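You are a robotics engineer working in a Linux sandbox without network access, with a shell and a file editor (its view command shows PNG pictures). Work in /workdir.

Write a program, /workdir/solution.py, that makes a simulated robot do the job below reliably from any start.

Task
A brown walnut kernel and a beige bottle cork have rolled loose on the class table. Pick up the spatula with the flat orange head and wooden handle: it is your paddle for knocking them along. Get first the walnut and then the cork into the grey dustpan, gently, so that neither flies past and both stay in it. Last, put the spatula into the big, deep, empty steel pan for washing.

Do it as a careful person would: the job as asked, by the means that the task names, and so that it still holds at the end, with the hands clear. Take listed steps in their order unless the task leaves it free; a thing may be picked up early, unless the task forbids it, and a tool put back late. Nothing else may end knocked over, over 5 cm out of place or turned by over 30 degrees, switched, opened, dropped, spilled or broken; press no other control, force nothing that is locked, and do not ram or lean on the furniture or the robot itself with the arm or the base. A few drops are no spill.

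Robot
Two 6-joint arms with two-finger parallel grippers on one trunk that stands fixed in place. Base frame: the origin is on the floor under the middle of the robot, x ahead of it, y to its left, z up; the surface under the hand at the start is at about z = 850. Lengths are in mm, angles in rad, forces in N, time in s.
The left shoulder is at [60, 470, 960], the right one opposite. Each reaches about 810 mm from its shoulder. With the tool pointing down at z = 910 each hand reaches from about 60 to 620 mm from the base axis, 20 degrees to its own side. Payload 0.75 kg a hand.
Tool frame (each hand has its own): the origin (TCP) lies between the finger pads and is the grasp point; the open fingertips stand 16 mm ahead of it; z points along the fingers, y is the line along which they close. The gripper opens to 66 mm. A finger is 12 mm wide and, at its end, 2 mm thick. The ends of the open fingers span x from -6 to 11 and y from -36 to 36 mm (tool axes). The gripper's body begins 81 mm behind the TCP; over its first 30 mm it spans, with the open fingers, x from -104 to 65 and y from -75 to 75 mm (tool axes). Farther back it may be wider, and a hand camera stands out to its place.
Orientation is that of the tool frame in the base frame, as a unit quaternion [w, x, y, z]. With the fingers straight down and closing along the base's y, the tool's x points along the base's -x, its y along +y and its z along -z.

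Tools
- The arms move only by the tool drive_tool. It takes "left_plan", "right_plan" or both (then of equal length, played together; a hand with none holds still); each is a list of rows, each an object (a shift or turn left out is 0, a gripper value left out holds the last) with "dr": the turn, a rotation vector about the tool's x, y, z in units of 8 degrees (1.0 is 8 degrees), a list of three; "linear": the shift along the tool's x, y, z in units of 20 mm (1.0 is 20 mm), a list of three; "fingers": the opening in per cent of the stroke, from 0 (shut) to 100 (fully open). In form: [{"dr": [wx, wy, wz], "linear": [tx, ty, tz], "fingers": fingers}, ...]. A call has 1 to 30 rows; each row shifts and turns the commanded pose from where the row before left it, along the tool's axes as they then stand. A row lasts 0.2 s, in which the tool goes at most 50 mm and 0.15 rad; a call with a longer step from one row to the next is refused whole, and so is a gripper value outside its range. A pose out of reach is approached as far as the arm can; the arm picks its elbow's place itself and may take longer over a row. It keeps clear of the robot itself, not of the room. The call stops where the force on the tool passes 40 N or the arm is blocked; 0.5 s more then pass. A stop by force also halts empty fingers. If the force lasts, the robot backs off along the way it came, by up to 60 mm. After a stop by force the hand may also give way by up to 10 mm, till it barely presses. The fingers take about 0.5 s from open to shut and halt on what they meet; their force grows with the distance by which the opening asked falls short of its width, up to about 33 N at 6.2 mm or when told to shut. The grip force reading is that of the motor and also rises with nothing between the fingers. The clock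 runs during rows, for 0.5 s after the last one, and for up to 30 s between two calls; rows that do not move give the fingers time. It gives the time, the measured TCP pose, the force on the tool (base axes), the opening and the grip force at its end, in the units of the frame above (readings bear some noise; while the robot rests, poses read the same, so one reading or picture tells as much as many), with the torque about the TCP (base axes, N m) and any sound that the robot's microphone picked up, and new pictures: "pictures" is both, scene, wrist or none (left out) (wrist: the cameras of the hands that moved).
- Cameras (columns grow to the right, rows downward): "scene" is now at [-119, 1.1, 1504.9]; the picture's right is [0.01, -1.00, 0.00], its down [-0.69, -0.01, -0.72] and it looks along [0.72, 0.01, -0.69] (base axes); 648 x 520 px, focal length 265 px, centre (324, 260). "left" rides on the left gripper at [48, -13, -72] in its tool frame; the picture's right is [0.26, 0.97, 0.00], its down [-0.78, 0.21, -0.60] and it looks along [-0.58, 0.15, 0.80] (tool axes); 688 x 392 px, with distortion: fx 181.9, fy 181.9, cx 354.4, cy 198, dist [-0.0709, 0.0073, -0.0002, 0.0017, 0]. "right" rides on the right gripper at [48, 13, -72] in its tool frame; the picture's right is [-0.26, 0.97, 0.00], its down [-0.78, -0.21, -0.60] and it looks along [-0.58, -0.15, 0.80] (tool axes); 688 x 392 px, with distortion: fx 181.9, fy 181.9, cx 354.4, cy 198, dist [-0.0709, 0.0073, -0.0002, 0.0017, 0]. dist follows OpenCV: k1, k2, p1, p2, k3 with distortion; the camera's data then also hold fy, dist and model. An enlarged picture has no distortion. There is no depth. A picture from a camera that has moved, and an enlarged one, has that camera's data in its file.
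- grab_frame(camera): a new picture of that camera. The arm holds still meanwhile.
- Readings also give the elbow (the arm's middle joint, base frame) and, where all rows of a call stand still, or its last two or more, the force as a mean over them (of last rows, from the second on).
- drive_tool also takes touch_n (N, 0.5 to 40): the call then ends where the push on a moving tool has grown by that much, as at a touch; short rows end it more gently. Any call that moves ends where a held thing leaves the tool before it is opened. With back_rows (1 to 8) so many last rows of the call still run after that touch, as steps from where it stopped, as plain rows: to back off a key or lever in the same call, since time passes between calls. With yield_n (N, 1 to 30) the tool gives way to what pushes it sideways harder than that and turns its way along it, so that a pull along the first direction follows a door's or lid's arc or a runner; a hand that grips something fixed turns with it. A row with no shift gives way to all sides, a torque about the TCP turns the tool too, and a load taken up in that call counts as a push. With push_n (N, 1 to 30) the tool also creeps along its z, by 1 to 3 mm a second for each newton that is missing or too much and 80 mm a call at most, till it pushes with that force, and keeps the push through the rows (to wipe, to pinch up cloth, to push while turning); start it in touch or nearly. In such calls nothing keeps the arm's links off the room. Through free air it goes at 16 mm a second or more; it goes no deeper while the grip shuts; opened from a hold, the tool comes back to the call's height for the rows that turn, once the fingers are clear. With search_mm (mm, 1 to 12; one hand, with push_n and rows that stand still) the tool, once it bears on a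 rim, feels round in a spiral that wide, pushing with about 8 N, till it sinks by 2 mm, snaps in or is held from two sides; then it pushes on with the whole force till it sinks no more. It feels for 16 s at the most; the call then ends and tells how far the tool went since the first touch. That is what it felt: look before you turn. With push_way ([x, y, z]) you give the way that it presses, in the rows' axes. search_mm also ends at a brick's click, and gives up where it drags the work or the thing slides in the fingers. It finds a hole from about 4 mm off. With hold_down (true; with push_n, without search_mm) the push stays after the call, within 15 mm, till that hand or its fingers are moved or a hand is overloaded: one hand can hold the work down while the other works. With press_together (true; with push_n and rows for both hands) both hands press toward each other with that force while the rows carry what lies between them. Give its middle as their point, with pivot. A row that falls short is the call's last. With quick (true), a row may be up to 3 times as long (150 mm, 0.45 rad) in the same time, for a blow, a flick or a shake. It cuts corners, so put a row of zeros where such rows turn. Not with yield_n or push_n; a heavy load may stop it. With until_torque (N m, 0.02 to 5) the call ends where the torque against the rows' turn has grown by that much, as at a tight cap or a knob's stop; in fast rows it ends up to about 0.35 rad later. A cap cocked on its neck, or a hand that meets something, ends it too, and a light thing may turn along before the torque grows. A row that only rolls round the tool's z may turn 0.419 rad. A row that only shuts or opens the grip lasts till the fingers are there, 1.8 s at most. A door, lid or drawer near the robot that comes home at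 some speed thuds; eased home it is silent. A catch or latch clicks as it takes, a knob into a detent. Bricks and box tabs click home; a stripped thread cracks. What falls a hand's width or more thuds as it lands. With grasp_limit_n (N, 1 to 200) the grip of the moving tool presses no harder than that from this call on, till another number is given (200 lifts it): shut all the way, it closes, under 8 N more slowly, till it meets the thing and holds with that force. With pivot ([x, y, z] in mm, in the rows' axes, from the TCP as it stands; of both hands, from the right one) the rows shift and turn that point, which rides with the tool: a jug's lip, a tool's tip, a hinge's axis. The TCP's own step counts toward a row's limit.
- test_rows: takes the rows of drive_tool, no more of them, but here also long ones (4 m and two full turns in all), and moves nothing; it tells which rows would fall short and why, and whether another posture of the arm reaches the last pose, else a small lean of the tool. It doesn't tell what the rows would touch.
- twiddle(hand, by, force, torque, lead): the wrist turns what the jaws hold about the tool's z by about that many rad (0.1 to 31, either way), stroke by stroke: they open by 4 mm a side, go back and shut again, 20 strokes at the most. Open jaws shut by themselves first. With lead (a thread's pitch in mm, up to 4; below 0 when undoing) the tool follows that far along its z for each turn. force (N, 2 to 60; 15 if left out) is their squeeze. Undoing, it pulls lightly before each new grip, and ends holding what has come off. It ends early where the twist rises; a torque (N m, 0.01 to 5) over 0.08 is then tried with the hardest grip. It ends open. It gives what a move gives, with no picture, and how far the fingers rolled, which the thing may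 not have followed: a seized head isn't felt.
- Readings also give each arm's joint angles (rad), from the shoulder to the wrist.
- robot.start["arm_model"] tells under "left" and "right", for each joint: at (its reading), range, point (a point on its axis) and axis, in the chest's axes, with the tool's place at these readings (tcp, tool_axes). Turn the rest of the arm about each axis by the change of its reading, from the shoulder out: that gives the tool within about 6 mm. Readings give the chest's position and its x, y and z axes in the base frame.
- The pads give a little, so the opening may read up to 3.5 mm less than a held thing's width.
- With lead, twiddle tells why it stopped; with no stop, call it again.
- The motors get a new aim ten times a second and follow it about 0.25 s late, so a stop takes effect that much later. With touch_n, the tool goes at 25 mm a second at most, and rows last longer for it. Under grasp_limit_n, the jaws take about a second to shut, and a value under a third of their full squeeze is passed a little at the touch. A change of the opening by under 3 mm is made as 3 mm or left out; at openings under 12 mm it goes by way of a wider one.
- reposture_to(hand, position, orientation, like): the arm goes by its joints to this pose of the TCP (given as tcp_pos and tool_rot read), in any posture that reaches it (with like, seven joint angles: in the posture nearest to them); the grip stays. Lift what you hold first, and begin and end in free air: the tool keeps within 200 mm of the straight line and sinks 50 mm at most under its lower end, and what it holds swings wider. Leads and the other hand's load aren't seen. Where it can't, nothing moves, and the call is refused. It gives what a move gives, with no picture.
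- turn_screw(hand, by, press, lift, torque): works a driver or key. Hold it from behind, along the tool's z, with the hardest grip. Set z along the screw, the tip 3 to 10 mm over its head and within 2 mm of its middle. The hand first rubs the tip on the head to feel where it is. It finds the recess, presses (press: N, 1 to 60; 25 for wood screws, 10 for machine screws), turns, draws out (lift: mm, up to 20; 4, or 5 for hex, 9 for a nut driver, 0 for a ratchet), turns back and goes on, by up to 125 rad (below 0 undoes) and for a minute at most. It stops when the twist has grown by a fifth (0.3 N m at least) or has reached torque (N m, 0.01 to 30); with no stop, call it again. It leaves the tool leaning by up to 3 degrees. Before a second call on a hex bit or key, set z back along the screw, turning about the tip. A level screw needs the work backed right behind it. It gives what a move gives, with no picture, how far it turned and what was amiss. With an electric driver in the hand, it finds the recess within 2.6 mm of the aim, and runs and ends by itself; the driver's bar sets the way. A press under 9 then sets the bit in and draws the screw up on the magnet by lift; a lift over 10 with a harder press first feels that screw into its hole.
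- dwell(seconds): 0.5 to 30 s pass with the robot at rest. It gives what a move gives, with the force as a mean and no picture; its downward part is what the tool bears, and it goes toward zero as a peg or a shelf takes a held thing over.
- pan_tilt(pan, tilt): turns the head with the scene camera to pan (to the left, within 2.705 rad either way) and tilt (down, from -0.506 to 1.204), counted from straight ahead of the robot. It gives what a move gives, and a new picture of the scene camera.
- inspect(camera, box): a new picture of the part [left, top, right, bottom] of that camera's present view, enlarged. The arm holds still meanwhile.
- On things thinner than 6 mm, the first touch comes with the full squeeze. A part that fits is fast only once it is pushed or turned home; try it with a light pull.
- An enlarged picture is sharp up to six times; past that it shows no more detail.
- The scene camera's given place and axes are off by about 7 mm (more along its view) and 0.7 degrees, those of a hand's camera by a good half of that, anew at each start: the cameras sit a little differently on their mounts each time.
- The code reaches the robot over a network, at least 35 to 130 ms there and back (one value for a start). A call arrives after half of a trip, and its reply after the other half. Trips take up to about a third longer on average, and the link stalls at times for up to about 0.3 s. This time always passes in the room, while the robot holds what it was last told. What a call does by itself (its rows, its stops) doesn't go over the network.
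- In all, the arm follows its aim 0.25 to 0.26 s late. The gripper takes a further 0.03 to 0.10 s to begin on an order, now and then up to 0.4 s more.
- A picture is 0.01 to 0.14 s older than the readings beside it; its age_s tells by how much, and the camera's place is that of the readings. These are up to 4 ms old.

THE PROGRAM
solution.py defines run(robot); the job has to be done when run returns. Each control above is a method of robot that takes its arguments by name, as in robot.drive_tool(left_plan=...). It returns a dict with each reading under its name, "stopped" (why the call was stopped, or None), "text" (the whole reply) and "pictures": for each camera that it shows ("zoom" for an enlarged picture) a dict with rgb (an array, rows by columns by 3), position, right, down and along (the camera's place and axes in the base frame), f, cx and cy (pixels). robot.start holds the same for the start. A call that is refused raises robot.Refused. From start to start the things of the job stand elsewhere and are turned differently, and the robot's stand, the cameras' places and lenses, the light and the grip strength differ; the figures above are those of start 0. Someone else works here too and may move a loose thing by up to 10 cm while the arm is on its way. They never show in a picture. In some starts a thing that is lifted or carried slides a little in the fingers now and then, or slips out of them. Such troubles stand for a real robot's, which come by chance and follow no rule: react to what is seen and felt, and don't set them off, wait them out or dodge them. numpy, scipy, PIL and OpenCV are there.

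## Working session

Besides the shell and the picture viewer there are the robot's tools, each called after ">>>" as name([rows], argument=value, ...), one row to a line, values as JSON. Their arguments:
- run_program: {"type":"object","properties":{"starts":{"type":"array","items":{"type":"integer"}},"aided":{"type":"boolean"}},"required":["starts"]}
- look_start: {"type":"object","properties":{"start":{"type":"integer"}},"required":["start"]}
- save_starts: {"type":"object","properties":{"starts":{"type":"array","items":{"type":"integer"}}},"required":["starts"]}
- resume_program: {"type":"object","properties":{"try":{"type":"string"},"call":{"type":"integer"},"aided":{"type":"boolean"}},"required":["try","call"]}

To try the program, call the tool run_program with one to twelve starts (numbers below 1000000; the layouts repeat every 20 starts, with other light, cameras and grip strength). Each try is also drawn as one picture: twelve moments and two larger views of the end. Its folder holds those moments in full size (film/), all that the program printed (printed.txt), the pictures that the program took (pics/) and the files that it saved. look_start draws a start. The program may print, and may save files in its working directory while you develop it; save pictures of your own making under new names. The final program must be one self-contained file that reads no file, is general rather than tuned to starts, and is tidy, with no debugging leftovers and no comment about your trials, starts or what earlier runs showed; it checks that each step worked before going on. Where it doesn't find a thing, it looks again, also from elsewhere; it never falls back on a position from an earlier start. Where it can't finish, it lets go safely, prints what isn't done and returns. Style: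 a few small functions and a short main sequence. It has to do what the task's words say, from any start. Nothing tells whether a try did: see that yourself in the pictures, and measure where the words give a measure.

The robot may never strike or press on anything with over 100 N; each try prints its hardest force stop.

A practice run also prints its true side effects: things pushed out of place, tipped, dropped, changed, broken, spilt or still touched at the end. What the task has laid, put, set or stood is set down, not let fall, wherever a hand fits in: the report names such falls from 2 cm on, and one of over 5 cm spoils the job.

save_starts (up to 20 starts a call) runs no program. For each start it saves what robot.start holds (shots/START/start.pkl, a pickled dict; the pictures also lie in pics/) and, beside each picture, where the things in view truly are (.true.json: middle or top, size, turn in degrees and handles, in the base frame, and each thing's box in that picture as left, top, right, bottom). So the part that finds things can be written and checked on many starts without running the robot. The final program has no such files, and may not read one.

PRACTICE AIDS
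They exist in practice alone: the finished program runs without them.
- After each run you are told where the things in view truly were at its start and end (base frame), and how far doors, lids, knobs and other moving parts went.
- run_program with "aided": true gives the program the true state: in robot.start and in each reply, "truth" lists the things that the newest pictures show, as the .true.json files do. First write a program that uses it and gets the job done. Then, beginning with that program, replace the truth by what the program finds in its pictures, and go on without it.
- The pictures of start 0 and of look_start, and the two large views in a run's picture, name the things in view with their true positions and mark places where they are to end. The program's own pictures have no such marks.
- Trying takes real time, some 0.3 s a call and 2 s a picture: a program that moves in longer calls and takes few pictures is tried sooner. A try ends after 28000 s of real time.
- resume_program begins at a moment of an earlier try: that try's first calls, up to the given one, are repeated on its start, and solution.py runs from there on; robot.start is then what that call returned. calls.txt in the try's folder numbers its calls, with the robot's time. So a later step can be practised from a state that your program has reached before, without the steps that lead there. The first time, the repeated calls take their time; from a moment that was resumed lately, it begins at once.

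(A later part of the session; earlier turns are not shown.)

```bash
cd /workdir; ls runs/010_start129 | head -40; cat runs/010_start129/debug.txt | cut -c1-230
```

```text
calls.txt
debug.txt
dv_018_take.png
dv_258_take.png
dv_274_pan.png
dv_288_washed.png
film
film.png
log.pkl
pics
printed.txt
solution.py
    6 #5 dustpan 0.58
    6 #5 pan 0.45
    6 #5 fit [0.82, 0.17, 0.06]
    6 #5 fit [0.89, 0.54, 1.0]
    6 #5 things cork [(636, 0.26, 0.0, 1.2), (1144, 0.0, 0.29, 2.9), (594, 0.0, 0.35, 3.4)]
    6 #5 things walnut [(293, 0.91, 0.0, 1.0), (594, 0.0, 0.35, 6.3), (355, 1.0, 1.0, 6.7)]
    6 #5 SCENE dp [554.8 357.8] 1 (547 357 32 y-179 t0) pan [ 530.1 -314.5] -97 (523 -311 50 y-97 t0) sp (array([343.8, -83.9]), -86) (342 -80 5 y-85 t0)
    6 #5        walnut [342.3 158.3] in dp [ -43.2 -197.3] (338 161 4 y-19 t23) cork [332.3  72.7] in dp [ -54.1 -282.7] (330 75 14 y96 t0)
    6 #5 travel left [ 48.  10.  70.   0. 100.  48.] [0.14, 0.16, 0.19, 0.2, 0.22]
   12 #7 sight left 224 249 2.4
   12 #7 travel left [ 45.   5.  92.  30.  32. 140.] [0.2, 0.23, 0.27, 0.3, 0.34]
   18 #9 sight left 197 205 2.2
   18 #9 travel left [ 48.  15.  72. -20.  65. -60.] [0.28, 0.32, 0.36, 0.39, 0.43]
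   32 #12 sight left 189 203 1.6
   32 #12 travel left [-20.  10.  67.   0. 103.  70.] [0.24, 0.27, 0.3, 0.33, 0.37]
   43 #16 dustpan 0.63
   43 #16 pan 0.5
   43 #16 fit [0.87, 0.13, 0.04]
   43 #16 fit [0.87, 0.53, 1.0]
   43 #16 things cork [(649, 0.26, 0.0, 1.1), (1087, 0.0, 0.28, 2.8), (629, 0.0, 0.35, 3.3)]
   43 #16 things walnut [(292, 0.92, 0.0, 1.1), (629, 0.0, 0.35, 6.3), (538, 1.0, 1.0, 6.8)]
   43 #16 SCENE dp [549.7 350. ] 0 (547 357 32 y-179 t0) pan [ 523.7 -313.2] -97 (523 -311 50 y-97 t0) sp (array([340.4, -83.5]), -86) (342 -80 5 y-85 t0)
   43 #16        walnut [339.1 156.1] in dp [ -40.4 -192.5] (338 161 4 y-19 t23) cork [329.1  71.5] in dp [ -51. -277.] (330 75 14 y96 t0)
   43 #16 shift 0 [545. 768.]
   43 #16 shift 40 [606. 791.]
   43 #16 shift 80 [609. 793.]
   43 #16 shift 120 [655. 800.]
   43 #16 travel left [ 55.  27.  83.  17.  48. -42.] [0.26, 0.29, 0.33, 0.36, 0.4]
   62 #18 sight left 72 85 1.4
   62 #18 fit [0.92, 0.37, 0.97]
   62 #18 take 0.94 [0.9 1.3 0. ] 0.97
   69 #25 gripped 14.9 [-1.   0.1  0.2]
   71 #26 travel left [-20.  10.  67.   0. 103.  70.] [0.46, 0.29, 0.33, 0.36, 0.4]
   77 #28 seat angle 61.7 pad [-188.7   -0.6    4.3] match 0.98 gap 14.9
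   77 #30 dustpan 0.63
   77 #30 pan 0.5
   77 #30 things cork [(628, 0.25, 0.0, 1.2), (1059, 0.0, 0.28, 2.8), (876, 0.0, 0.3, 2.8)]
   77 #30 things walnut [(290, 0.91, 0.0, 1.1), (876, 0.0, 0.3, 6.6), (1059, 0.0, 0.28, 6.8)]
   77 #30 SCENE dp [549.8 349. ] 0 (547 357 32 y-179 t0) pan [ 523.3 -313.5] 83 (523 -311 50 y-97 t0) sp None (439 666 213 y91 t29)
   77 #30        walnut [339.1 155.4] in dp [ -40.2 -192.4] (339 161 4 y-18 t23) cork [328.7  71. ] in dp [ -51.1 -276.7] (330 75 14 y96 t0)
   77 #30 PUSH walnut [339.3 124.4] [-0.1 10. ] 133.0 depth -inf -inf
   77 #30 travel left [ 28.  -6. 111.  64.  59.  89.] [0.45, 0.23, 0.27, 0.29, 0.33]
   86 #32 sight left 185 202 1.8
   91 #37     down walnut tip [341.  125.1] low 5.2 true 7 cerr [ 0.4 -3.7 -2.1] W (339 161 4 y-18 t23) C (330 75 14 y96 t0) D (547 357 32 y-179 t0)
  100 #45     d-999 walnut tip [338.2 257.7] low 5.2 true 5 cerr [ 1.9 -4.4 -0.2] W (332 272 5 y-53 t27) C (330 75 14 y96 t0) D (547 357 32 y-179 t0)
  103 #47 travel left [-20.  10.  67.   0. 103.  70.] [0.25, 0.2, 0.23, 0.25, 0.28]
  107 #49 seat angle 60.7 pad [-188.7   -0.3    4.5] match 0.99 gap 14.9
  107 #51 dustpan 0.63
  107 #51 pan 0.5
  107 #51 things cork [(662, 0.26, 0.0, 1.1), (1009, 0.0, 0.3, 2.8), (831, 0.0, 0.33, 3.0)]
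  107 #51 things walnut [(425, 1.0, 0.0, 1.0), (831, 0.0, 0.33, 6.6), (1009, 0.0, 0.3, 6.8)]
  107 #51 SCENE dp [548.3 350.5] 0 (547 357 32 y-179 t0) pan [ 523.2 -312.1] 83 (523 -311 50 y-97 t0) sp None (433 662 211 y92 t30)
  107 #51        walnut [330.8 269.7] in dp [-46.5 -79.4] (330 275 5 y-44 t18) cork [328.1  72.2] in dp [ -50.5 -276.9] (330 75 14 y96 t0)
  107 #51 PUSH walnut [299.7 279.5] [10.   0.1] 163.0 depth -73.5 89.5
  107 #51 travel left [ 76. -30. 131. -64.  74. -89.] [0.38, 0.4, 0.43, 0.45, 0.47]
  119 #54 sight left 177 188 2.3
  124 #58     down walnut tip [298.1 279.5] low 4.3 true 4 cerr [ 3.4 -2.5 -0.2] W (330 275 5 y-44 t18) C (330 75 14 y96 t0) D (547 357 32 y-179 t0)
  127 #62     d-30 walnut tip [343.4 279.5] low 5.4 true 5 cerr [ 3.5 -3.4 -0.1] W (354 280 5 y-28 t19) C (330 75 14 y96 t0) D (547 357 32 y-179 t0)
  128 #64     d-24 walnut tip [348.6 279.2] low 4.8 true 5 cerr [ 2.9 -3.4  0.4] W (360 280 5 y-27 t19) C (330 75 14 y96 t0) D (547 357 32 y-179 t0)
  129 #66     d-18 walnut tip [355.7 279.7] low 5.2 true 5 cerr [ 2.8 -2.9 -0.2] W (366 280 5 y-28 t20) C (330 75 14 y96 t0) D (547 357 32 y-179 t0)
  130 #68     d-12 walnut tip [361.2 278.5] low 5.8 true 6 cerr [ 3.3 -3.   0.4] W (372 279 5 y-27 t16) C (330 75 14 y96 t0) D (547 356 32 y-179 t0)
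  131 #70     d-6 walnut tip [367.9 281.1] low 6.4 true 6 cerr [ 3.4 -3.4  0. ] W (379 280 6 y-30 t12) C (330 75 14 y96 t0) D (547 356 32 y-179 t0)
  132 #72     d8 walnut tip [382.3 280.9] low 7.8 true 8 cerr [ 3.  -3.3  0.4] W (394 279 8 y-35 t17) C (330 75 14 y96 t0) D (547 356 32 y-179 t0)
  134 #74     d22 walnut tip [394.5 279.1] low 9.7 true 9 cerr [ 3.5 -3.5  0.3] W (406 279 10 y-35 t17) C (330 75 14 y96 t0) D (547 356 32 y-179 t0)
  135 #76     d36 walnut tip [407.6 281.4] low 10.5 true 10 cerr [ 3.5 -3.5  0.1] W (420 281 12 y-39 t28) C (330 75 14 y96 t0) D (547 356 32 y-179 t0)
  136 #78     d50 walnut tip [421.6 281.4] low 9.8 true 9 cerr [ 3.3 -3.9  0.3] W (432 285 10 y-61 t38) C (330 75 14 y96 t0) D (547 356 32 y-179 t0)
  138 #80     d64 walnut tip [436.2 280.4] low 10.9 true 10 cerr [ 3.6 -3.6  0.4] W (446 285 10 y-49 t38) C (330 75 14 y96 t0) D (547 356 32 y-179 t0)
  139 #82     d78 walnut tip [449.6 279.5] low 9.3 true 9 cerr [ 4.1 -4.2  0.9] W (459 286 10 y-40 t38) C (330 75 14 y96 t0) D (547 356 32 y-179 t0)
  141 #84     d89 walnut tip [463.3 279.5] low 11.4 true 11 cerr [ 3.7 -4.3  0.9] W (473 286 10 y-40 t38) C (330 75 14 y96 t0) D (547 356 32 y-179 t0)
  143 #87 travel left [-20.  10.  67.   0. 103.  70.] [0.45, 0.39, 0.43, 0.45, 0.49]
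  152 #90 seat angle 60.8 pad [-189.1   -0.3    4.8] match 0.99 gap 14.9
  152 #92 dustpan 0.63
  152 #92 pan 0.5
  152 #92 things cork [(637, 0.25, 0.0, 1.2), (1036, 0.0, 0.28, 2.8), (926, 0.0, 0.3, 2.8)]
  152 #92 things walnut [(295, 0.69, 0.0, 1.4), (926, 0.0, 0.3, 6.7), (1036, 0.0, 0.28, 6.8)]
  152 #92 SCENE dp [549.1 348.2] 0 (547 356 32 y-179 t0) pan [ 523.5 -313.4] 83 (523 -311 50 y-97 t0) sp None (437 662 213 y92 t30)
  152 #92        walnut [477.5 282.8] in dp [ 99.6 -65. ] (474 286 10 y-40 t38) cork [328.6  71. ] in dp [ -50.4 -276.1] (330 75 14 y96 t0)
  152 #92 PUSH cork [328.8  39. ] [-0.1 10. ] 143.0 depth -inf -inf
  152 #92 travel left [ 41.   1. 102.  60.  49.  98.] [0.41, 0.24, 0.28, 0.31, 0.35]
  161 #94 sight left 159 169 0.8
  166 #99     down cork tip [327.1  39.3] low 3.6 true 5 cerr [ 0.8 -5.  -1.7] W (474 286 10 y-40 t38) C (330 75 14 y96 t0) D (547 355 32 y-180 t0)
  175 #107     d-999 cork tip [328.8 182.8] low 4.7 true 5 cerr [ 2.1 -4.5 -0.7] W (473 285 10 y-40 t38) C (313 203 15 y28 t0) D (546 354 32 y-180 t0)
  178 #109 travel left [-20.  10.  67.   0. 103.  70.] [0.27, 0.22, 0.25, 0.28, 0.31]
  183 #111 seat angle 60.6 pad [-189.2   -0.3    4.9] match 0.98 gap 14.9
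  183 #113 dustpan 0.64
  183 #113 pan 0.5
  183 #113 things cork [(713, 0.38, 0.0, 1.0), (1013, 0.0, 0.28, 2.8), (830, 0.0, 0.33, 3.0)]
  183 #113 things walnut [(325, 0.66, 0.0, 1.4), (830, 0.0, 0.33, 6.6), (1013, 0.0, 0.28, 6.8)]
  183 #113 SCENE dp [548.9 347.2] 0 (546 354 32 y-180 t0) pan [ 523.5 -313.4] 83 (523 -311 50 y-97 t0) sp None (439 665 211 y91 t30)
  183 #113        walnut [476.8 281.4] in dp [ 99.5 -65.8] (473 285 10 y-40 t38) cork [311.5 200.2] in dp [ -65.8 -147. ] (312 204 15 y26 t0)
  183 #113 PUSH cork [311.5 168.2] [ 0. 10.] 83.0 depth -inf -inf
  183 #113 travel left [ 23. -14. 118.  62.  64.  87.] [0.24, 0.23, 0.26, 0.29, 0.32]
  192 #115 sight left 197 212 1.1
  196 #119     down cork tip [310.7 167.8] low 3.6 true 5 cerr [ 1.4 -3.9 -1.8] W (473 285 10 y-40 t38) C (312 204 15 y26 t0) D (546 354 32 y-180 t0)
  201 #124     d-999 cork tip [312.8 251.3] low 5.6 true 7 cerr [ 2.1 -4.6 -0.8] W (473 285 10 y-40 t38) C (311 272 15 y27 t0) D (546 354 32 y180 t0)
  204 #126 travel left [-20.  10.  67.   0. 103.  70.] [0.25, 0.21, 0.24, 0.26, 0.29]
  209 #128 seat angle 60.7 pad [-189.2   -0.4    5.1] match 0.99 gap 14.9
  209 #130 dustpan 0.64
  209 #130 pan 0.5
  209 #130 things cork [(727, 0.42, 0.0, 1.1), (895, 0.0, 0.28, 2.8), (1036, 0.0, 0.28, 2.8)]
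  209 #130 things walnut [(315, 0.67, 0.0, 1.4), (895, 0.0, 0.28, 6.6), (1036, 0.0, 0.28, 6.8)]
  209 #130 SCENE dp [548.1 347. ] 0 (546 354 32 y180 t0) pan [ 523.2 -313. ] 83 (523 -311 50 y-97 t0) sp None (440 663 209 y91 t30)
  209 #130        walnut [476.  281.6] in dp [ 99.8 -65.7] (473 285 10 y-40 t38) cork [310.6 269.9] in dp [-65.6 -78.3] (311 273 15 y27 t0)
  209 #130 PUSH cork [296.2 241.3] [4.5 8.9] 80.08 depth -inf -inf
  209 #130 travel left [ 10.  -4. 108.  56.  99.  68.] [0.46, 0.16, 0.19, 0.21, 0.24]
  216 #132 sight left 243 256 2.9
  220 #136     down cork tip [295.5 241.6] low 4.3 true 5 cerr [ 0.9 -3.9 -1.1] W (473 285 10 y-40 t38) C (311 273 15 y27 t0) D (546 354 32 y180 t0)
  226 #141     d-999 cork tip [332.4 312. ] low 4.1 true 5 cerr [ 1.7 -4.9 -0.3] W (473 285 10 y-40 t38) C (340 331 15 y19 t0) D (546 354 32 y-180 t0)
  228 #143 travel left [-20.  10.  67.   0. 103.  70.] [0.21, 0.15, 0.18, 0.2, 0.23]
  232 #145 seat angle 60.7 pad [-189.5   -0.5    5.2] match 0.98 gap 14.9
  232 #147 dustpan 0.64
  232 #147 pan 0.51
  232 #147 things cork [(699, 0.4, 0.03, 1.1), (871, 0.0, 0.29, 2.8), (1064, 0.0, 0.28, 2.8)]
  232 #147 things walnut [(300, 0.69, 0.0, 1.4), (871, 0.0, 0.29, 6.6), (548, 1.0, 1.0, 6.8)]
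  232 #147 SCENE dp [548.3 347. ] 0 (546 354 32 y-180 t0) pan [ 523.3 -312.8] 83 (523 -311 50 y-97 t0) sp None (442 662 213 y91 t30)
  232 #147        walnut [476.3 281.6] in dp [ 99.9 -65.7] (473 285 10 y-40 t38) cork [339.8 327.9] in dp [-36.9 -20. ] (339 331 15 y18 t0)
  232 #147 PUSH cork [307.8 328.1] [10. -0.] 153.0 depth -64.85 88.15
  232 #147 travel left [ 68. -40. 137. -62.  68. -97.] [0.4, 0.41, 0.44, 0.46, 0.49]
  244 #150 sight left 194 209 1.8
  249 #155     down cork tip [307.9 326.8] low 4.1 true 4 cerr [ 4.  -1.8 -0.3] W (473 285 10 y-40 t38) C (339 331 15 y18 t0) D (546 354 32 y-180 t0)
  253 #159     d-30 cork tip [341.9 330.7] low 2.1 true 3 cerr [ 4.4 -2.5 -0.1] W (473 285 10 y-40 t38) C (355 329 15 y27 t0) D (546 354 32 y-180 t0)
  254 #161     d-24 cork tip [347.5 330. ] low 1.6 true 2 cerr [ 4.  -2.8 -0.7] W (473 285 10 y-40 t38) C (361 329 15 y27 t0) D (546 354 32 y-180 t0)
  255 #163     d-18 cork tip [354.5 328.8] low 4.0 true 4 cerr [ 4.8 -2.9 -0.4] W (477 285 10 y-40 t38) C (367 328 16 y27 t5) D (549 355 32 y-180 t0)
  255 #164 FLICK
  257 #166     flicked cork tip [370.  326.6] low 24.1 true 24 cerr [ 4.6 -3.2 -0.1] W (479 285 10 y-40 t38) C (379 326 19 y34 t43) D (551 355 32 y-179 t0)
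  258 #167 travel left [-20.  10.  67.   0. 103.  70.] [0.39, 0.41, 0.44, 0.46, 0.49]
  267 #170 seat angle 61.0 pad [-189.8   -0.4    5.4] match 0.99 gap 14.9
  267 #172 dustpan 0.64
  267 #172 pan 0.51
  267 #172 things cork [(844, 0.38, 0.0, 0.6), (885, 0.0, 0.27, 2.7), (810, 0.0, 0.31, 2.9)]
  267 #172 things walnut [(308, 0.64, 0.0, 1.6), (810, 0.0, 0.31, 6.5), (885, 0.0, 0.27, 6.5)]
  267 #172 SCENE dp [553.7 347.3] 0 (551 355 32 y-179 t0) pan [ 523.6 -313. ] -97 (523 -311 50 y-97 t0) sp None (440 662 211 y92 t29)
  267 #172        walnut [482.2 281.1] in dp [ 99.5 -65.6] (479 285 10 y-40 t38) cork [368.6 323.8] in dp [-13.8 -22. ] (366 326 15 y27 t0)
  267 #172 PUSH cork [336.6 323.6] [10.   0.1] 133.0 depth -41.82 91.18
  267 #172 travel left [ 60. -36. 135. -63.  61. -98.] [0.4, 0.42, 0.45, 0.47, 0.5]
  280 #175 sight left 187 200 0.8
  285 #179     down cork tip [338.4 324. ] low 4.4 true 5 cerr [ 3.7 -3.1 -1.1] W (479 285 10 y-40 t38) C (366 326 15 y27 t0) D (551 355 32 y-179 t0)
  286 #181     d-36 cork tip [340.2 324.7] low 2.0 true 3 cerr [ 3.7 -3.  -0.4] W (479 285 10 y-40 t38) C (366 326 15 y27 t0) D (551 355 32 y-179 t0)
  287 #183     d-30 cork tip [348.3 324.2] low 4.4 true 5 cerr [ 3.8 -3.5 -1. ] W (479 285 10 y-40 t38) C (366 326 15 y27 t0) D (551 355 32 y-179 t0)
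  288 #185     d-24 cork tip [354.1 324.5] low 4.9 true 6 cerr [ 4.3 -2.8 -0.5] W (479 285 10 y-40 t38) C (366 326 15 y27 t0) D (551 355 32 y-179 t0)
  289 #187     d-18 cork tip [359.5 324.1] low 5.1 true 6 cerr [ 4.6 -3.  -0.4] W (479 283 9 y-27 t18) C (370 326 15 y27 t0) D (554 356 32 y-179 t0)
  289 #188 FLICK
  290 #190     flicked cork tip [378.3 322.1] low 25.8 true 27 cerr [ 4.3 -3.8 -0.4] W (481 282 9 y-27 t18) C (390 344 13 y-49 t88) D (556 356 32 y-179 t0)
  292 #191 travel left [-20.  10.  67.   0. 103.  70.] [0.41, 0.41, 0.44, 0.46, 0.49]
  301 #194 seat angle 61.5 pad [-190.1   -0.4    5.6] match 0.99 gap 14.9
  301 #196 dustpan 0.64
  301 #196 pan 0.51
  301 #196 things cork [(775, 0.2, 0.0, 0.8), (900, 0.0, 0.27, 2.7), (1009, 0.0, 0.27, 2.7)]
  301 #196 things walnut [(549, 0.71, 0.0, 1.5), (900, 0.0, 0.27, 6.6), (1009, 0.0, 0.27, 6.7)]
  301 #196 SCENE dp [558.5 347.9] 1 (556 356 32 y-179 t0) pan [ 523.7 -313.1] -97 (523 -311 50 y-97 t0) sp None (439 661 210 y92 t29)
  301 #196        walnut [486.6 277.2] in dp [ 98.4 -69.3] (481 282 9 y-27 t18) cork [394.5 340.4] in dp [ 7.4 -4.5] (390 343 13 y-48 t88)
  301 #196 PUSH cork [362.5 339.8] [10.   0.2] 113.0 depth -20.55 92.45
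  301 #196 travel left [  51.  -35.  135.  -62.   53. -103.] [0.4, 0.42, 0.45, 0.47, 0.5]
  314 #199 sight left 184 198 0.9
  319 #203     down cork tip [361.2 340.7] low 4.8 true 6 cerr [ 4.5 -3.4 -0.7] W (481 282 9 y-27 t18) C (390 343 13 y-48 t88) D (556 355 32 y-179 t0)
  320 #205     d-15 cork tip [368.8 341.8] low 6.3 true 7 cerr [ 4.7 -3.8 -1.1] W (481 282 9 y-27 t18) C (390 343 13 y-48 t88) D (556 355 32 y-179 t0)
  321 #207     d-9 cork tip [375.3 341.7] low 6.4 true 8 cerr [ 4.9 -3.9 -1. ] W (481 282 9 y-27 t18) C (395 343 14 y-52 t88) D (556 355 32 y-179 t0)
  322 #209     d-3 cork tip [380.7 340.7] low 6.0 true 7 cerr [ 3.8 -3.9 -1.4] W (481 282 9 y-27 t18) C (400 341 15 y-55 t88) D (556 355 32 y-179 t0)
  324 #211     d11 cork tip [393.1 341.4] low 7.7 true 9 cerr [ 4.6 -3.8 -0.8] W (481 282 9 y-27 t18) C (410 336 16 y-67 t87) D (556 355 32 y-179 t0)
  325 #213     d25 cork tip [407.1 341.1] low 9.1 true 10 cerr [ 4.4 -3.9 -0.4] W (482 282 9 y-27 t18) C (422 336 18 y-90 t90) D (556 355 32 y-179 t0)
  326 #215     d39 cork tip [422.3 340.6] low 10.5 true 11 cerr [ 4.2 -3.5 -1. ] W (482 282 9 y-27 t18) C (439 336 17 y-146 t104) D (556 355 32 y-179 t0)
  328 #217     d53 cork tip [436.7 341. ] low 11.9 true 13 cerr [ 4.5 -4.3 -0.5] W (482 282 9 y-27 t18) C (452 336 16 y-126 t97) D (556 355 32 y-179 t0)
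  329 #219     d67 cork tip [450.8 341.1] low 11.4 true 12 cerr [ 4.5 -4.1 -1.1] W (482 282 9 y-27 t18) C (466 336 16 y-126 t97) D (557 355 32 y-179 t0)
  330 #221     d81 cork tip [463.9 342. ] low 11.4 true 12 cerr [ 5.2 -4.2 -0.1] W (482 282 9 y-27 t18) C (479 337 15 y-126 t97) D (557 355 32 y-179 t0)
  332 #223     d92 cork tip [474.7 342.2] low 8.2 true 9 cerr [ 5.3 -4.1 -0.2] W (482 281 9 y-27 t18) C (490 337 15 y-126 t97) D (557 355 32 y-179 t0)
  334 #226 travel left [-20.  10.  67.   0. 103.  70.] [0.38, 0.4, 0.44, 0.46, 0.5]
  343 #229 seat angle 61.4 pad [-190.    -0.4    5.5] match 0.99 gap 14.9
  343 #231 dustpan 0.64
  343 #231 pan 0.51
  343 #231 things cork [(1188, 0.12, 0.0, 1.5), (911, 0.0, 0.27, 2.7), (1018, 0.0, 0.27, 2.7)]
  343 #231 things walnut [(543, 0.71, 0.0, 1.4), (911, 0.0, 0.27, 6.6), (1018, 0.0, 0.27, 6.8)]
  343 #231 SCENE dp [559.8 347. ] 1 (557 355 32 y-179 t0) pan [ 523.6 -313. ] -97 (523 -311 50 y-97 t0) sp None (439 663 211 y93 t29)
  343 #231        walnut [488.3 276.1] in dp [ 98.6 -69.4] (482 281 9 y-27 t18) cork [491.8 333. ] in dp [103.3 -12.6] (491 337 15 y-126 t97)
  343 #231 relay 0.96
  343 #231 travel left [ 65.  47.  48. -28.  76.  68.] [0.2, 0.23, 0.26, 0.28, 0.32]
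  350 #233 sight left 92 92 0.9
  356 #240     release tip [582.3 -34.6] low 0.5 true 2 cerr [ 0.8 -4.7 -2.1] W (482 281 9 y-27 t18) C (491 337 16 y-126 t97) D (557 355 32 y-179 t0)
  359 #242 travel left [-20.  10.  67.   0. 103.  70.] [0.24, 0.23, 0.26, 0.28, 0.32]
  364 #245 dustpan 0.64
  364 #245 pan 0.51
  364 #245 fit [1.07, 0.52, 0.99]
  364 #245 fit [0.97, 0.21, 0.1]
  364 #245 things cork [(1183, 0.12, 0.0, 1.5), (992, 0.0, 0.27, 2.7), (1013, 0.0, 0.27, 2.7)]
  364 #245 things walnut [(545, 0.71, 0.0, 1.5), (992, 0.0, 0.27, 6.7), (1013, 0.0, 0.27, 6.7)]
  364 #245 SCENE dp [559.7 347.1] 1 (557 355 32 y-179 t0) pan [ 523.3 -312.7] 83 (523 -311 50 y-97 t0) sp (array([463.3, -35. ]), 1) (464 -31 5 y1 t0)
  364 #245        walnut [488.2 276.1] in dp [ 98.5 -69.4] (482 281 9 y-27 t18) cork [491.5 333.1] in dp [103.  -12.5] (491 337 16 y-126 t97)
  364 #245 travel right [ 48.  10.  70.   0. 100.  48.] [0.14, 0.16, 0.19, 0.2, 0.23]
  370 #247 sight right 170 181 1.8
  370 #247 travel right [ 45.   5.  92.  30.  32. 140.] [0.2, 0.23, 0.27, 0.3, 0.34]
  376 #249 sight right 217 224 4.4
  376 #249 travel right [ 48.  15.  72. -20.  65. -60.] [0.28, 0.32, 0.35, 0.39, 0.43]
  389 #252 sight right 174 182 5.5
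  389 #252 travel right [-20.  10.  67.   0. 103.  70.] [0.24, 0.26, 0.3, 0.33, 0.37]
  401 #256 dustpan 0.64
  401 #256 pan 0.51
  401 #256 fit [1.07, 0.52, 0.99]
  401 #256 fit [1.08, 0.17, 0.0]
  401 #256 things cork [(1186, 0.12, 0.0, 1.5), (975, 0.0, 0.25, 2.6), (835, 0.0, 0.29, 2.8)]
  401 #256 things walnut [(543, 0.71, 0.0, 1.5), (835, 0.0, 0.29, 6.5), (975, 0.0, 0.25, 6.7)]
  401 #256 SCENE dp [560.2 349.4] 1 (557 355 32 y-179 t0) pan [ 526.7 -310.6] -97 (523 -311 50 y-97 t0) sp (array([465.6, -33. ]), 1) (464 -31 5 y1 t0)
  401 #256        walnut [488.8 278.2] in dp [ 98.3 -69.4] (482 281 9 y-27 t18) cork [492.2 335.2] in dp [103.2 -12.5] (491 337 16 y-126 t97)
  401 #256 travel right [52. 44. 48.  1. 88. 49.] [0.8, 0.21, 0.24, 0.26, 0.29]
  409 #258 sight right 100 112 1.0
  409 #258 fit [0.97, 0.41, 0.13]
  409 #258 take 0.95 [-0.9 -0.3  0. ] 0.89
  418 #267 gripped 14.9 [-0.9 -0.8 -1.6]
  420 #268 travel right [-20.  10.  67.   0. 103.  70.] [1.76, 0.21, 0.24, 0.27, 0.29]
  425 #270 seat angle 112.8 pad [-86.5  -5.9 -43.6] match 0.08 gap 14.9
  425 #272 dustpan 0.65
  425 #272 pan 0.51
  425 #272 things cork [(1186, 0.11, 0.0, 1.5), (868, 0.0, 0.26, 2.6), (1037, 0.0, 0.29, 2.8)]
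  425 #272 things walnut [(546, 0.71, 0.0, 1.5), (868, 0.0, 0.26, 6.5), (1037, 0.0, 0.29, 6.8)]
  425 #272 SCENE dp [560.3 349.2] 1 (557 355 32 y-179 t0) pan [ 526.7 -310.5] -97 (523 -311 50 y-97 t0) sp None (436 -680 245 y-92 t0)
  425 #272        walnut [489.1 278.1] in dp [ 98.6 -69.3] (482 281 9 y-27 t18) cork [492.4 335.1] in dp [103.3 -12.4] (491 337 16 y-126 t97)
  425 #272 pan ease [1. 0. 1. 1.]
  425 #272 travel right [27. 27. 63.  1. 90. 90.] [0.17, 0.16, 0.2, 0.22, 0.26]
  431 #274 sight right 23 23 1.3
  431 #274 pan 0.22 [ 4.  -5.2  0. ]
  442 #285     release tip [ 573.  -413.6] low 9.8 true 8 cerr [ 1.8 -0.4  0.1] W (482 281 9 y-27 t18) C (491 337 16 y-126 t97) D (557 355 32 y-179 t0)
  446 #288 sight right 24 24 1.4
  446 #288 fit [1.01, 0.62, 0.94]
  446 #288 washed 1.05
  446 #288 travel right [-20.  10.  67.   0. 103.  70.] [0.13, 0.14, 0.18, 0.2, 0.23]
  450 #291 dustpan 0.65
  450 #291 pan 0.53
  450 #291 fit [0.94, 0.39, 0.0]
  450 #291 fit [0.93, 0.32, 0.0]
  450 #291 things cork [(1192, 0.11, 0.0, 1.6), (911, 0.0, 0.25, 2.6), (865, 0.0, 0.29, 2.8)]
  450 #291 things walnut [(538, 0.71, 0.0, 1.4), (865, 0.0, 0.29, 6.5), (911, 0.0, 0.25, 6.6)]
  450 #291 SCENE dp [560.3 349.2] 1 (557 355 32 y-179 t0) pan [ 526.7 -310.5] 83 (523 -311 50 y-97 t0) sp (array([877.3, 687.7]), 88) (523 -306 9 y-66 t0)
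  450 #291        walnut [489.  277.9] in dp [ 98.5 -69.5] (482 281 9 y-27 t18) cork [492.6 335.2] in dp [103.5 -12.4] (491 337 16 y-126 t97)
  450 #291 END real 1768
```

```bash
cd /workdir && cat runs/010_start120/debug.txt | cut -c1-230; cat runs/010_start125/debug.txt | cut -c1-230 | head -70
```

```text
    6 #5 dustpan 0.59
    6 #5 pan 0.37
    6 #5 fit [1.0, 0.49, 1.0]
    6 #5 fit [1.0, 0.15, 0.0]
    6 #5 things cork [(847, 0.14, 0.02, 1.1), (256, 0.87, 0.01, 5.7), (1642, 0.88, 0.86, 7.2)]
    6 #5 things walnut [(256, 0.87, 0.01, 1.4), (1642, 0.88, 0.86, 7.5), (148, 0.64, 1.0, 7.5)]
    6 #5 SCENE dp [596.6 280.6] 0 (587 290 32 y180 t0) pan [ 511.7 -318.7] -175 (503 -310 50 y5 t0) sp (array([442.4, -70.6]), -69) (432 -61 5 y-69 t0)
    6 #5        walnut [501.3 120.1] in dp [  75.5 -160. ] (494 128 4 y57 t23) cork [568.1 -56.9] in dp [ 141.4 -337.3] (557 -48 14 y115 t0)
    6 #5 travel left [ 48.  10.  70.   0. 100.  48.] [0.14, 0.16, 0.19, 0.2, 0.22]
   12 #7 sight left 166 192 2.0
   12 #7 travel left [ 45.   5.  92.  30.  32. 140.] [0.2, 0.23, 0.27, 0.3, 0.34]
   17 #9 sight left 186 199 3.7
   17 #9 travel left [ 48.  15.  72. -20.  65. -60.] [0.28, 0.31, 0.35, 0.39, 0.43]
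   30 #12 sight left 190 201 1.4
   30 #12 travel left [-20.  10.  67.   0. 103.  70.] [0.24, 0.26, 0.3, 0.33, 0.37]
   42 #16 dustpan 0.0
   42 #16 TROUBLE the dustpan wasn't found
   42 #18 dustpan 0.0
   42 #18 TROUBLE the dustpan wasn't found
   42 #20 dustpan 0.0
   42 #20 TROUBLE the dustpan wasn't found
   42 #20 END real 109
    6 #5 dustpan 0.54
    6 #5 pan 0.47
    6 #5 fit [1.35, 0.49, 0.99]
    6 #5 fit [1.35, 0.05, 0.0]
    6 #5 things cork [(877, 0.33, 0.0, 0.2), (368, 0.94, 0.0, 5.2), (1086, 0.95, 0.88, 7.3)]
    6 #5 things walnut [(368, 0.94, 0.0, 0.6), (1086, 0.95, 0.88, 6.8), (752, 1.0, 1.0, 7.1)]
    6 #5 SCENE dp [620.6 275.4] 178 (607 274 32 y-1 t0) pan [ 645.7 -332.7] 13 (648 -331 50 y-167 t0) sp (array([410.1, -43.1]), 0) (406 -47 5 y0 t0)
    6 #5        walnut [417.   38.6] in dp [364.9 245.3] (417 34 4 y156 t23) cork [532.7  43.1] in dp [249.5 235.9] (529 40 14 y131 t0)
    6 #5 travel left [ 48.  10.  70.   0. 100.  48.] [0.14, 0.16, 0.19, 0.2, 0.22]
   12 #7 sight left 143 158 3.6
   12 #7 travel left [ 45.   5.  92.  30.  32. 140.] [0.2, 0.23, 0.27, 0.3, 0.34]
   18 #9 sight left 185 197 1.4
   18 #9 travel left [ 48.  15.  72. -20.  65. -60.] [0.27, 0.31, 0.35, 0.39, 0.42]
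   31 #12 sight left 182 187 1.9
   31 #12 travel left [-20.  10.  67.   0. 103.  70.] [0.24, 0.27, 0.31, 0.34, 0.37]
   42 #16 dustpan 0.0
   42 #16 TROUBLE the dustpan wasn't found
   42 #18 dustpan 0.65
   42 #18 pan 0.45
   42 #18 fit [1.33, 0.44, 1.0]
   42 #18 fit [1.33, 0.05, 0.0]
   42 #18 things cork [(852, 0.32, 0.0, 0.2), (353, 0.93, 0.0, 5.2), (1052, 0.95, 0.87, 7.3)]
   42 #18 things walnut [(353, 0.93, 0.0, 0.6), (1052, 0.95, 0.87, 6.7), (691, 1.0, 1.0, 7.0)]
   42 #18 SCENE dp [608.1 266.6] 178 (607 274 32 y-1 t0) pan [ 638.  -336.3] -167 (648 -331 50 y-167 t0) sp (array([408.6, -48.4]), 0) (406 -47 5 y0 t0)
   42 #18        walnut [414.2  32.7] in dp [355.  242.1] (417 34 4 y156 t23) cork [528.1  36.7] in dp [241.4 233.2] (529 40 14 y131 t0)
   42 #18 shift 0 [2611. 2613.]
   42 #18 shift 40 [2569. 2616.]
   42 #18 shift 80 [2504. 2203.]
   42 #18 shift 120 [1758. 1672.]
   42 #18 shift 160 [1277. 1116.]
   42 #18 shift 200 [1069.  942.]
   42 #18 travel left [23. 28. 70.  1. 84. 23.] [0.13, 0.15, 0.19, 0.22, 0.26]
   64 #20 sight left 81 82 1.1
   64 #20 slide 0.3
   73 #30     handle 21.7 W (417 34 4 y156 t23) C (529 40 14 y131 t0) D (609 272 32 y-2 t0)
   85 #38     slid 21.7 W (417 34 4 y156 t23) C (529 40 14 y131 t0) D (408 278 32 y-2 t0)
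   88 #40 travel left [-20.  10.  67.   0. 103.  70.] [0.17, 0.19, 0.22, 0.24, 0.27]
   92 #43 dustpan 0.0
   92 #43 TROUBLE the dustpan wasn't found
   92 #45 dustpan 0.66
   92 #45 pan 0.51
   92 #45 fit [1.19, 0.45, 1.0]
   92 #45 fit [1.21, 0.05, 0.0]
   92 #45 things cork [(860, 0.34, 0.0, 0.3), (360, 0.93, 0.0, 5.2), (1017, 0.95, 0.88, 7.3)]
   92 #45 things walnut [(360, 0.93, 0.0, 0.6), (1017, 0.95, 0.88, 6.7), (705, 1.0, 1.0, 7.0)]
   92 #45 SCENE dp [411.2 273.4] 177 (408 278 32 y-2 t0) pan [ 642.4 -335.7] -167 (648 -331 50 y-167 t0) sp (array([408.2, -48. ]), 0) (406 -47 5 y0 t0)
   92 #45        walnut [414.  33.] in dp [154.7 239.8] (417 34 4 y156 t23) cork [527.9  37.4] in dp [ 41.3 228.8] (529 40 14 y131 t0)
   92 #45 travel left [ 70.  44.  53. -26.  77.  77.] [0.21, 0.23, 0.26, 0.28, 0.36]
  100 #47 sight left 49 54 0.8
  100 #47 fit [1.03, 0.35, 0.29]
  100 #47 take 0.97 [-2.5 -1.4  0. ] 2.85
  105 #51 gripped 15.0 [0.9 0.4 0.6]
  106 #52 travel left [-20.  10.  67.   0. 103.  70.] [0.3, 0.23, 0.27, 0.29, 0.35]
  112 #54 seat angle 61.8 pad [-192.1   -0.3    2.5] match 1.0 gap 15.0
  112 #56 dustpan 0.0
  112 #56 TROUBLE the dustpan wasn't found
  112 #57 seat angle 61.8 pad [-192.1   -0.4    3.2] match 1.0 gap 15.0
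  112 #59 dustpan 0.0
  112 #59 TROUBLE the dustpan wasn't found
  112 #60 seat angle 61.8 pad [-192.3   -0.2    3. ] match 1.0 gap 15.0
  112 #62 dustpan 0.0
  112 #62 TROUBLE the dustpan wasn't found
  112 #63 seat angle 61.7 pad [-192.2   -0.     3.1] match 1.0 gap 15.0
  112 #65 dustpan 0.0
  112 #65 TROUBLE the dustpan wasn't found
  112 #66 seat angle 61.6 pad [-192.3    0.     3.2] match 1.0 gap 15.0
  112 #68 dustpan 0.0
  112 #68 TROUBLE the dustpan wasn't found
  112 #69 seat angle 61.8 pad [-192.5    0.     3.2] match 0.99 gap 15.0
  112 #71 dustpan 0.0
```

```bash
cd /workdir && ls runs/010_start120/pics; cat runs/010_start120/calls.txt | cut -c1-200 | tail -8; for f in runs/010_start120/pics/*zoom*.json; do python3 -c "
import json,sys
d=json.load(open('$f')); print({k:v for k,v in d.items() if k in('f','cx','cy','along','width','height','box')})"; done
```

```text
000_left.json
000_left.png
000_right.json
000_right.png
000_scene.json
000_scene.png
003_scene.json
003_scene.png
004_zoom.json
004_zoom.png
005_zoom.json
005_zoom.png
008_left.json
008_left.png
011_left.json
011_left.png
016_left.json
016_left.png
020_zoom.json
020_zoom.png
021_zoom.json
021_zoom.png
022_zoom.json
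022_zoom.png
024_zoom.json
024_zoom.png
025_zoom.json
025_zoom.png
026_zoom.json
026_zoom.png
13 38.2 s drive_tool
14 42.0 s drive_tool
15 42.0 s inspect
16 42.1 s inspect
17 43.3 s inspect
18 43.4 s inspect
19 44.5 s inspect
20 44.6 s inspect
{'along': [0.6582, -0.0004, -0.7529], 'f': 798.5, 'cx': 639.8, 'cy': 261.4}
{'along': [0.6582, -0.0003, -0.7529], 'f': 798.5, 'cx': 11.0, 'cy': 261.4}
{'along': [0.6582, -0.0003, -0.7529], 'f': 798.5, 'cx': 639.8, 'cy': 261.4}
{'along': [0.6582, -0.0003, -0.7529], 'f': 798.5, 'cx': 11.0, 'cy': 261.4}
{'along': [0.6582, -0.0003, -0.7529], 'f': 798.5, 'cx': 639.8, 'cy': 261.4}
{'along': [0.6582, -0.0003, -0.7529], 'f': 798.5, 'cx': 11.0, 'cy': 261.4}
{'along': [0.6582, -0.0003, -0.7529], 'f': 798.5, 'cx': 639.8, 'cy': 261.4}
{'along': [0.6582, -0.0003, -0.7529], 'f': 798.5, 'cx': 11.0, 'cy': 261.4}
```

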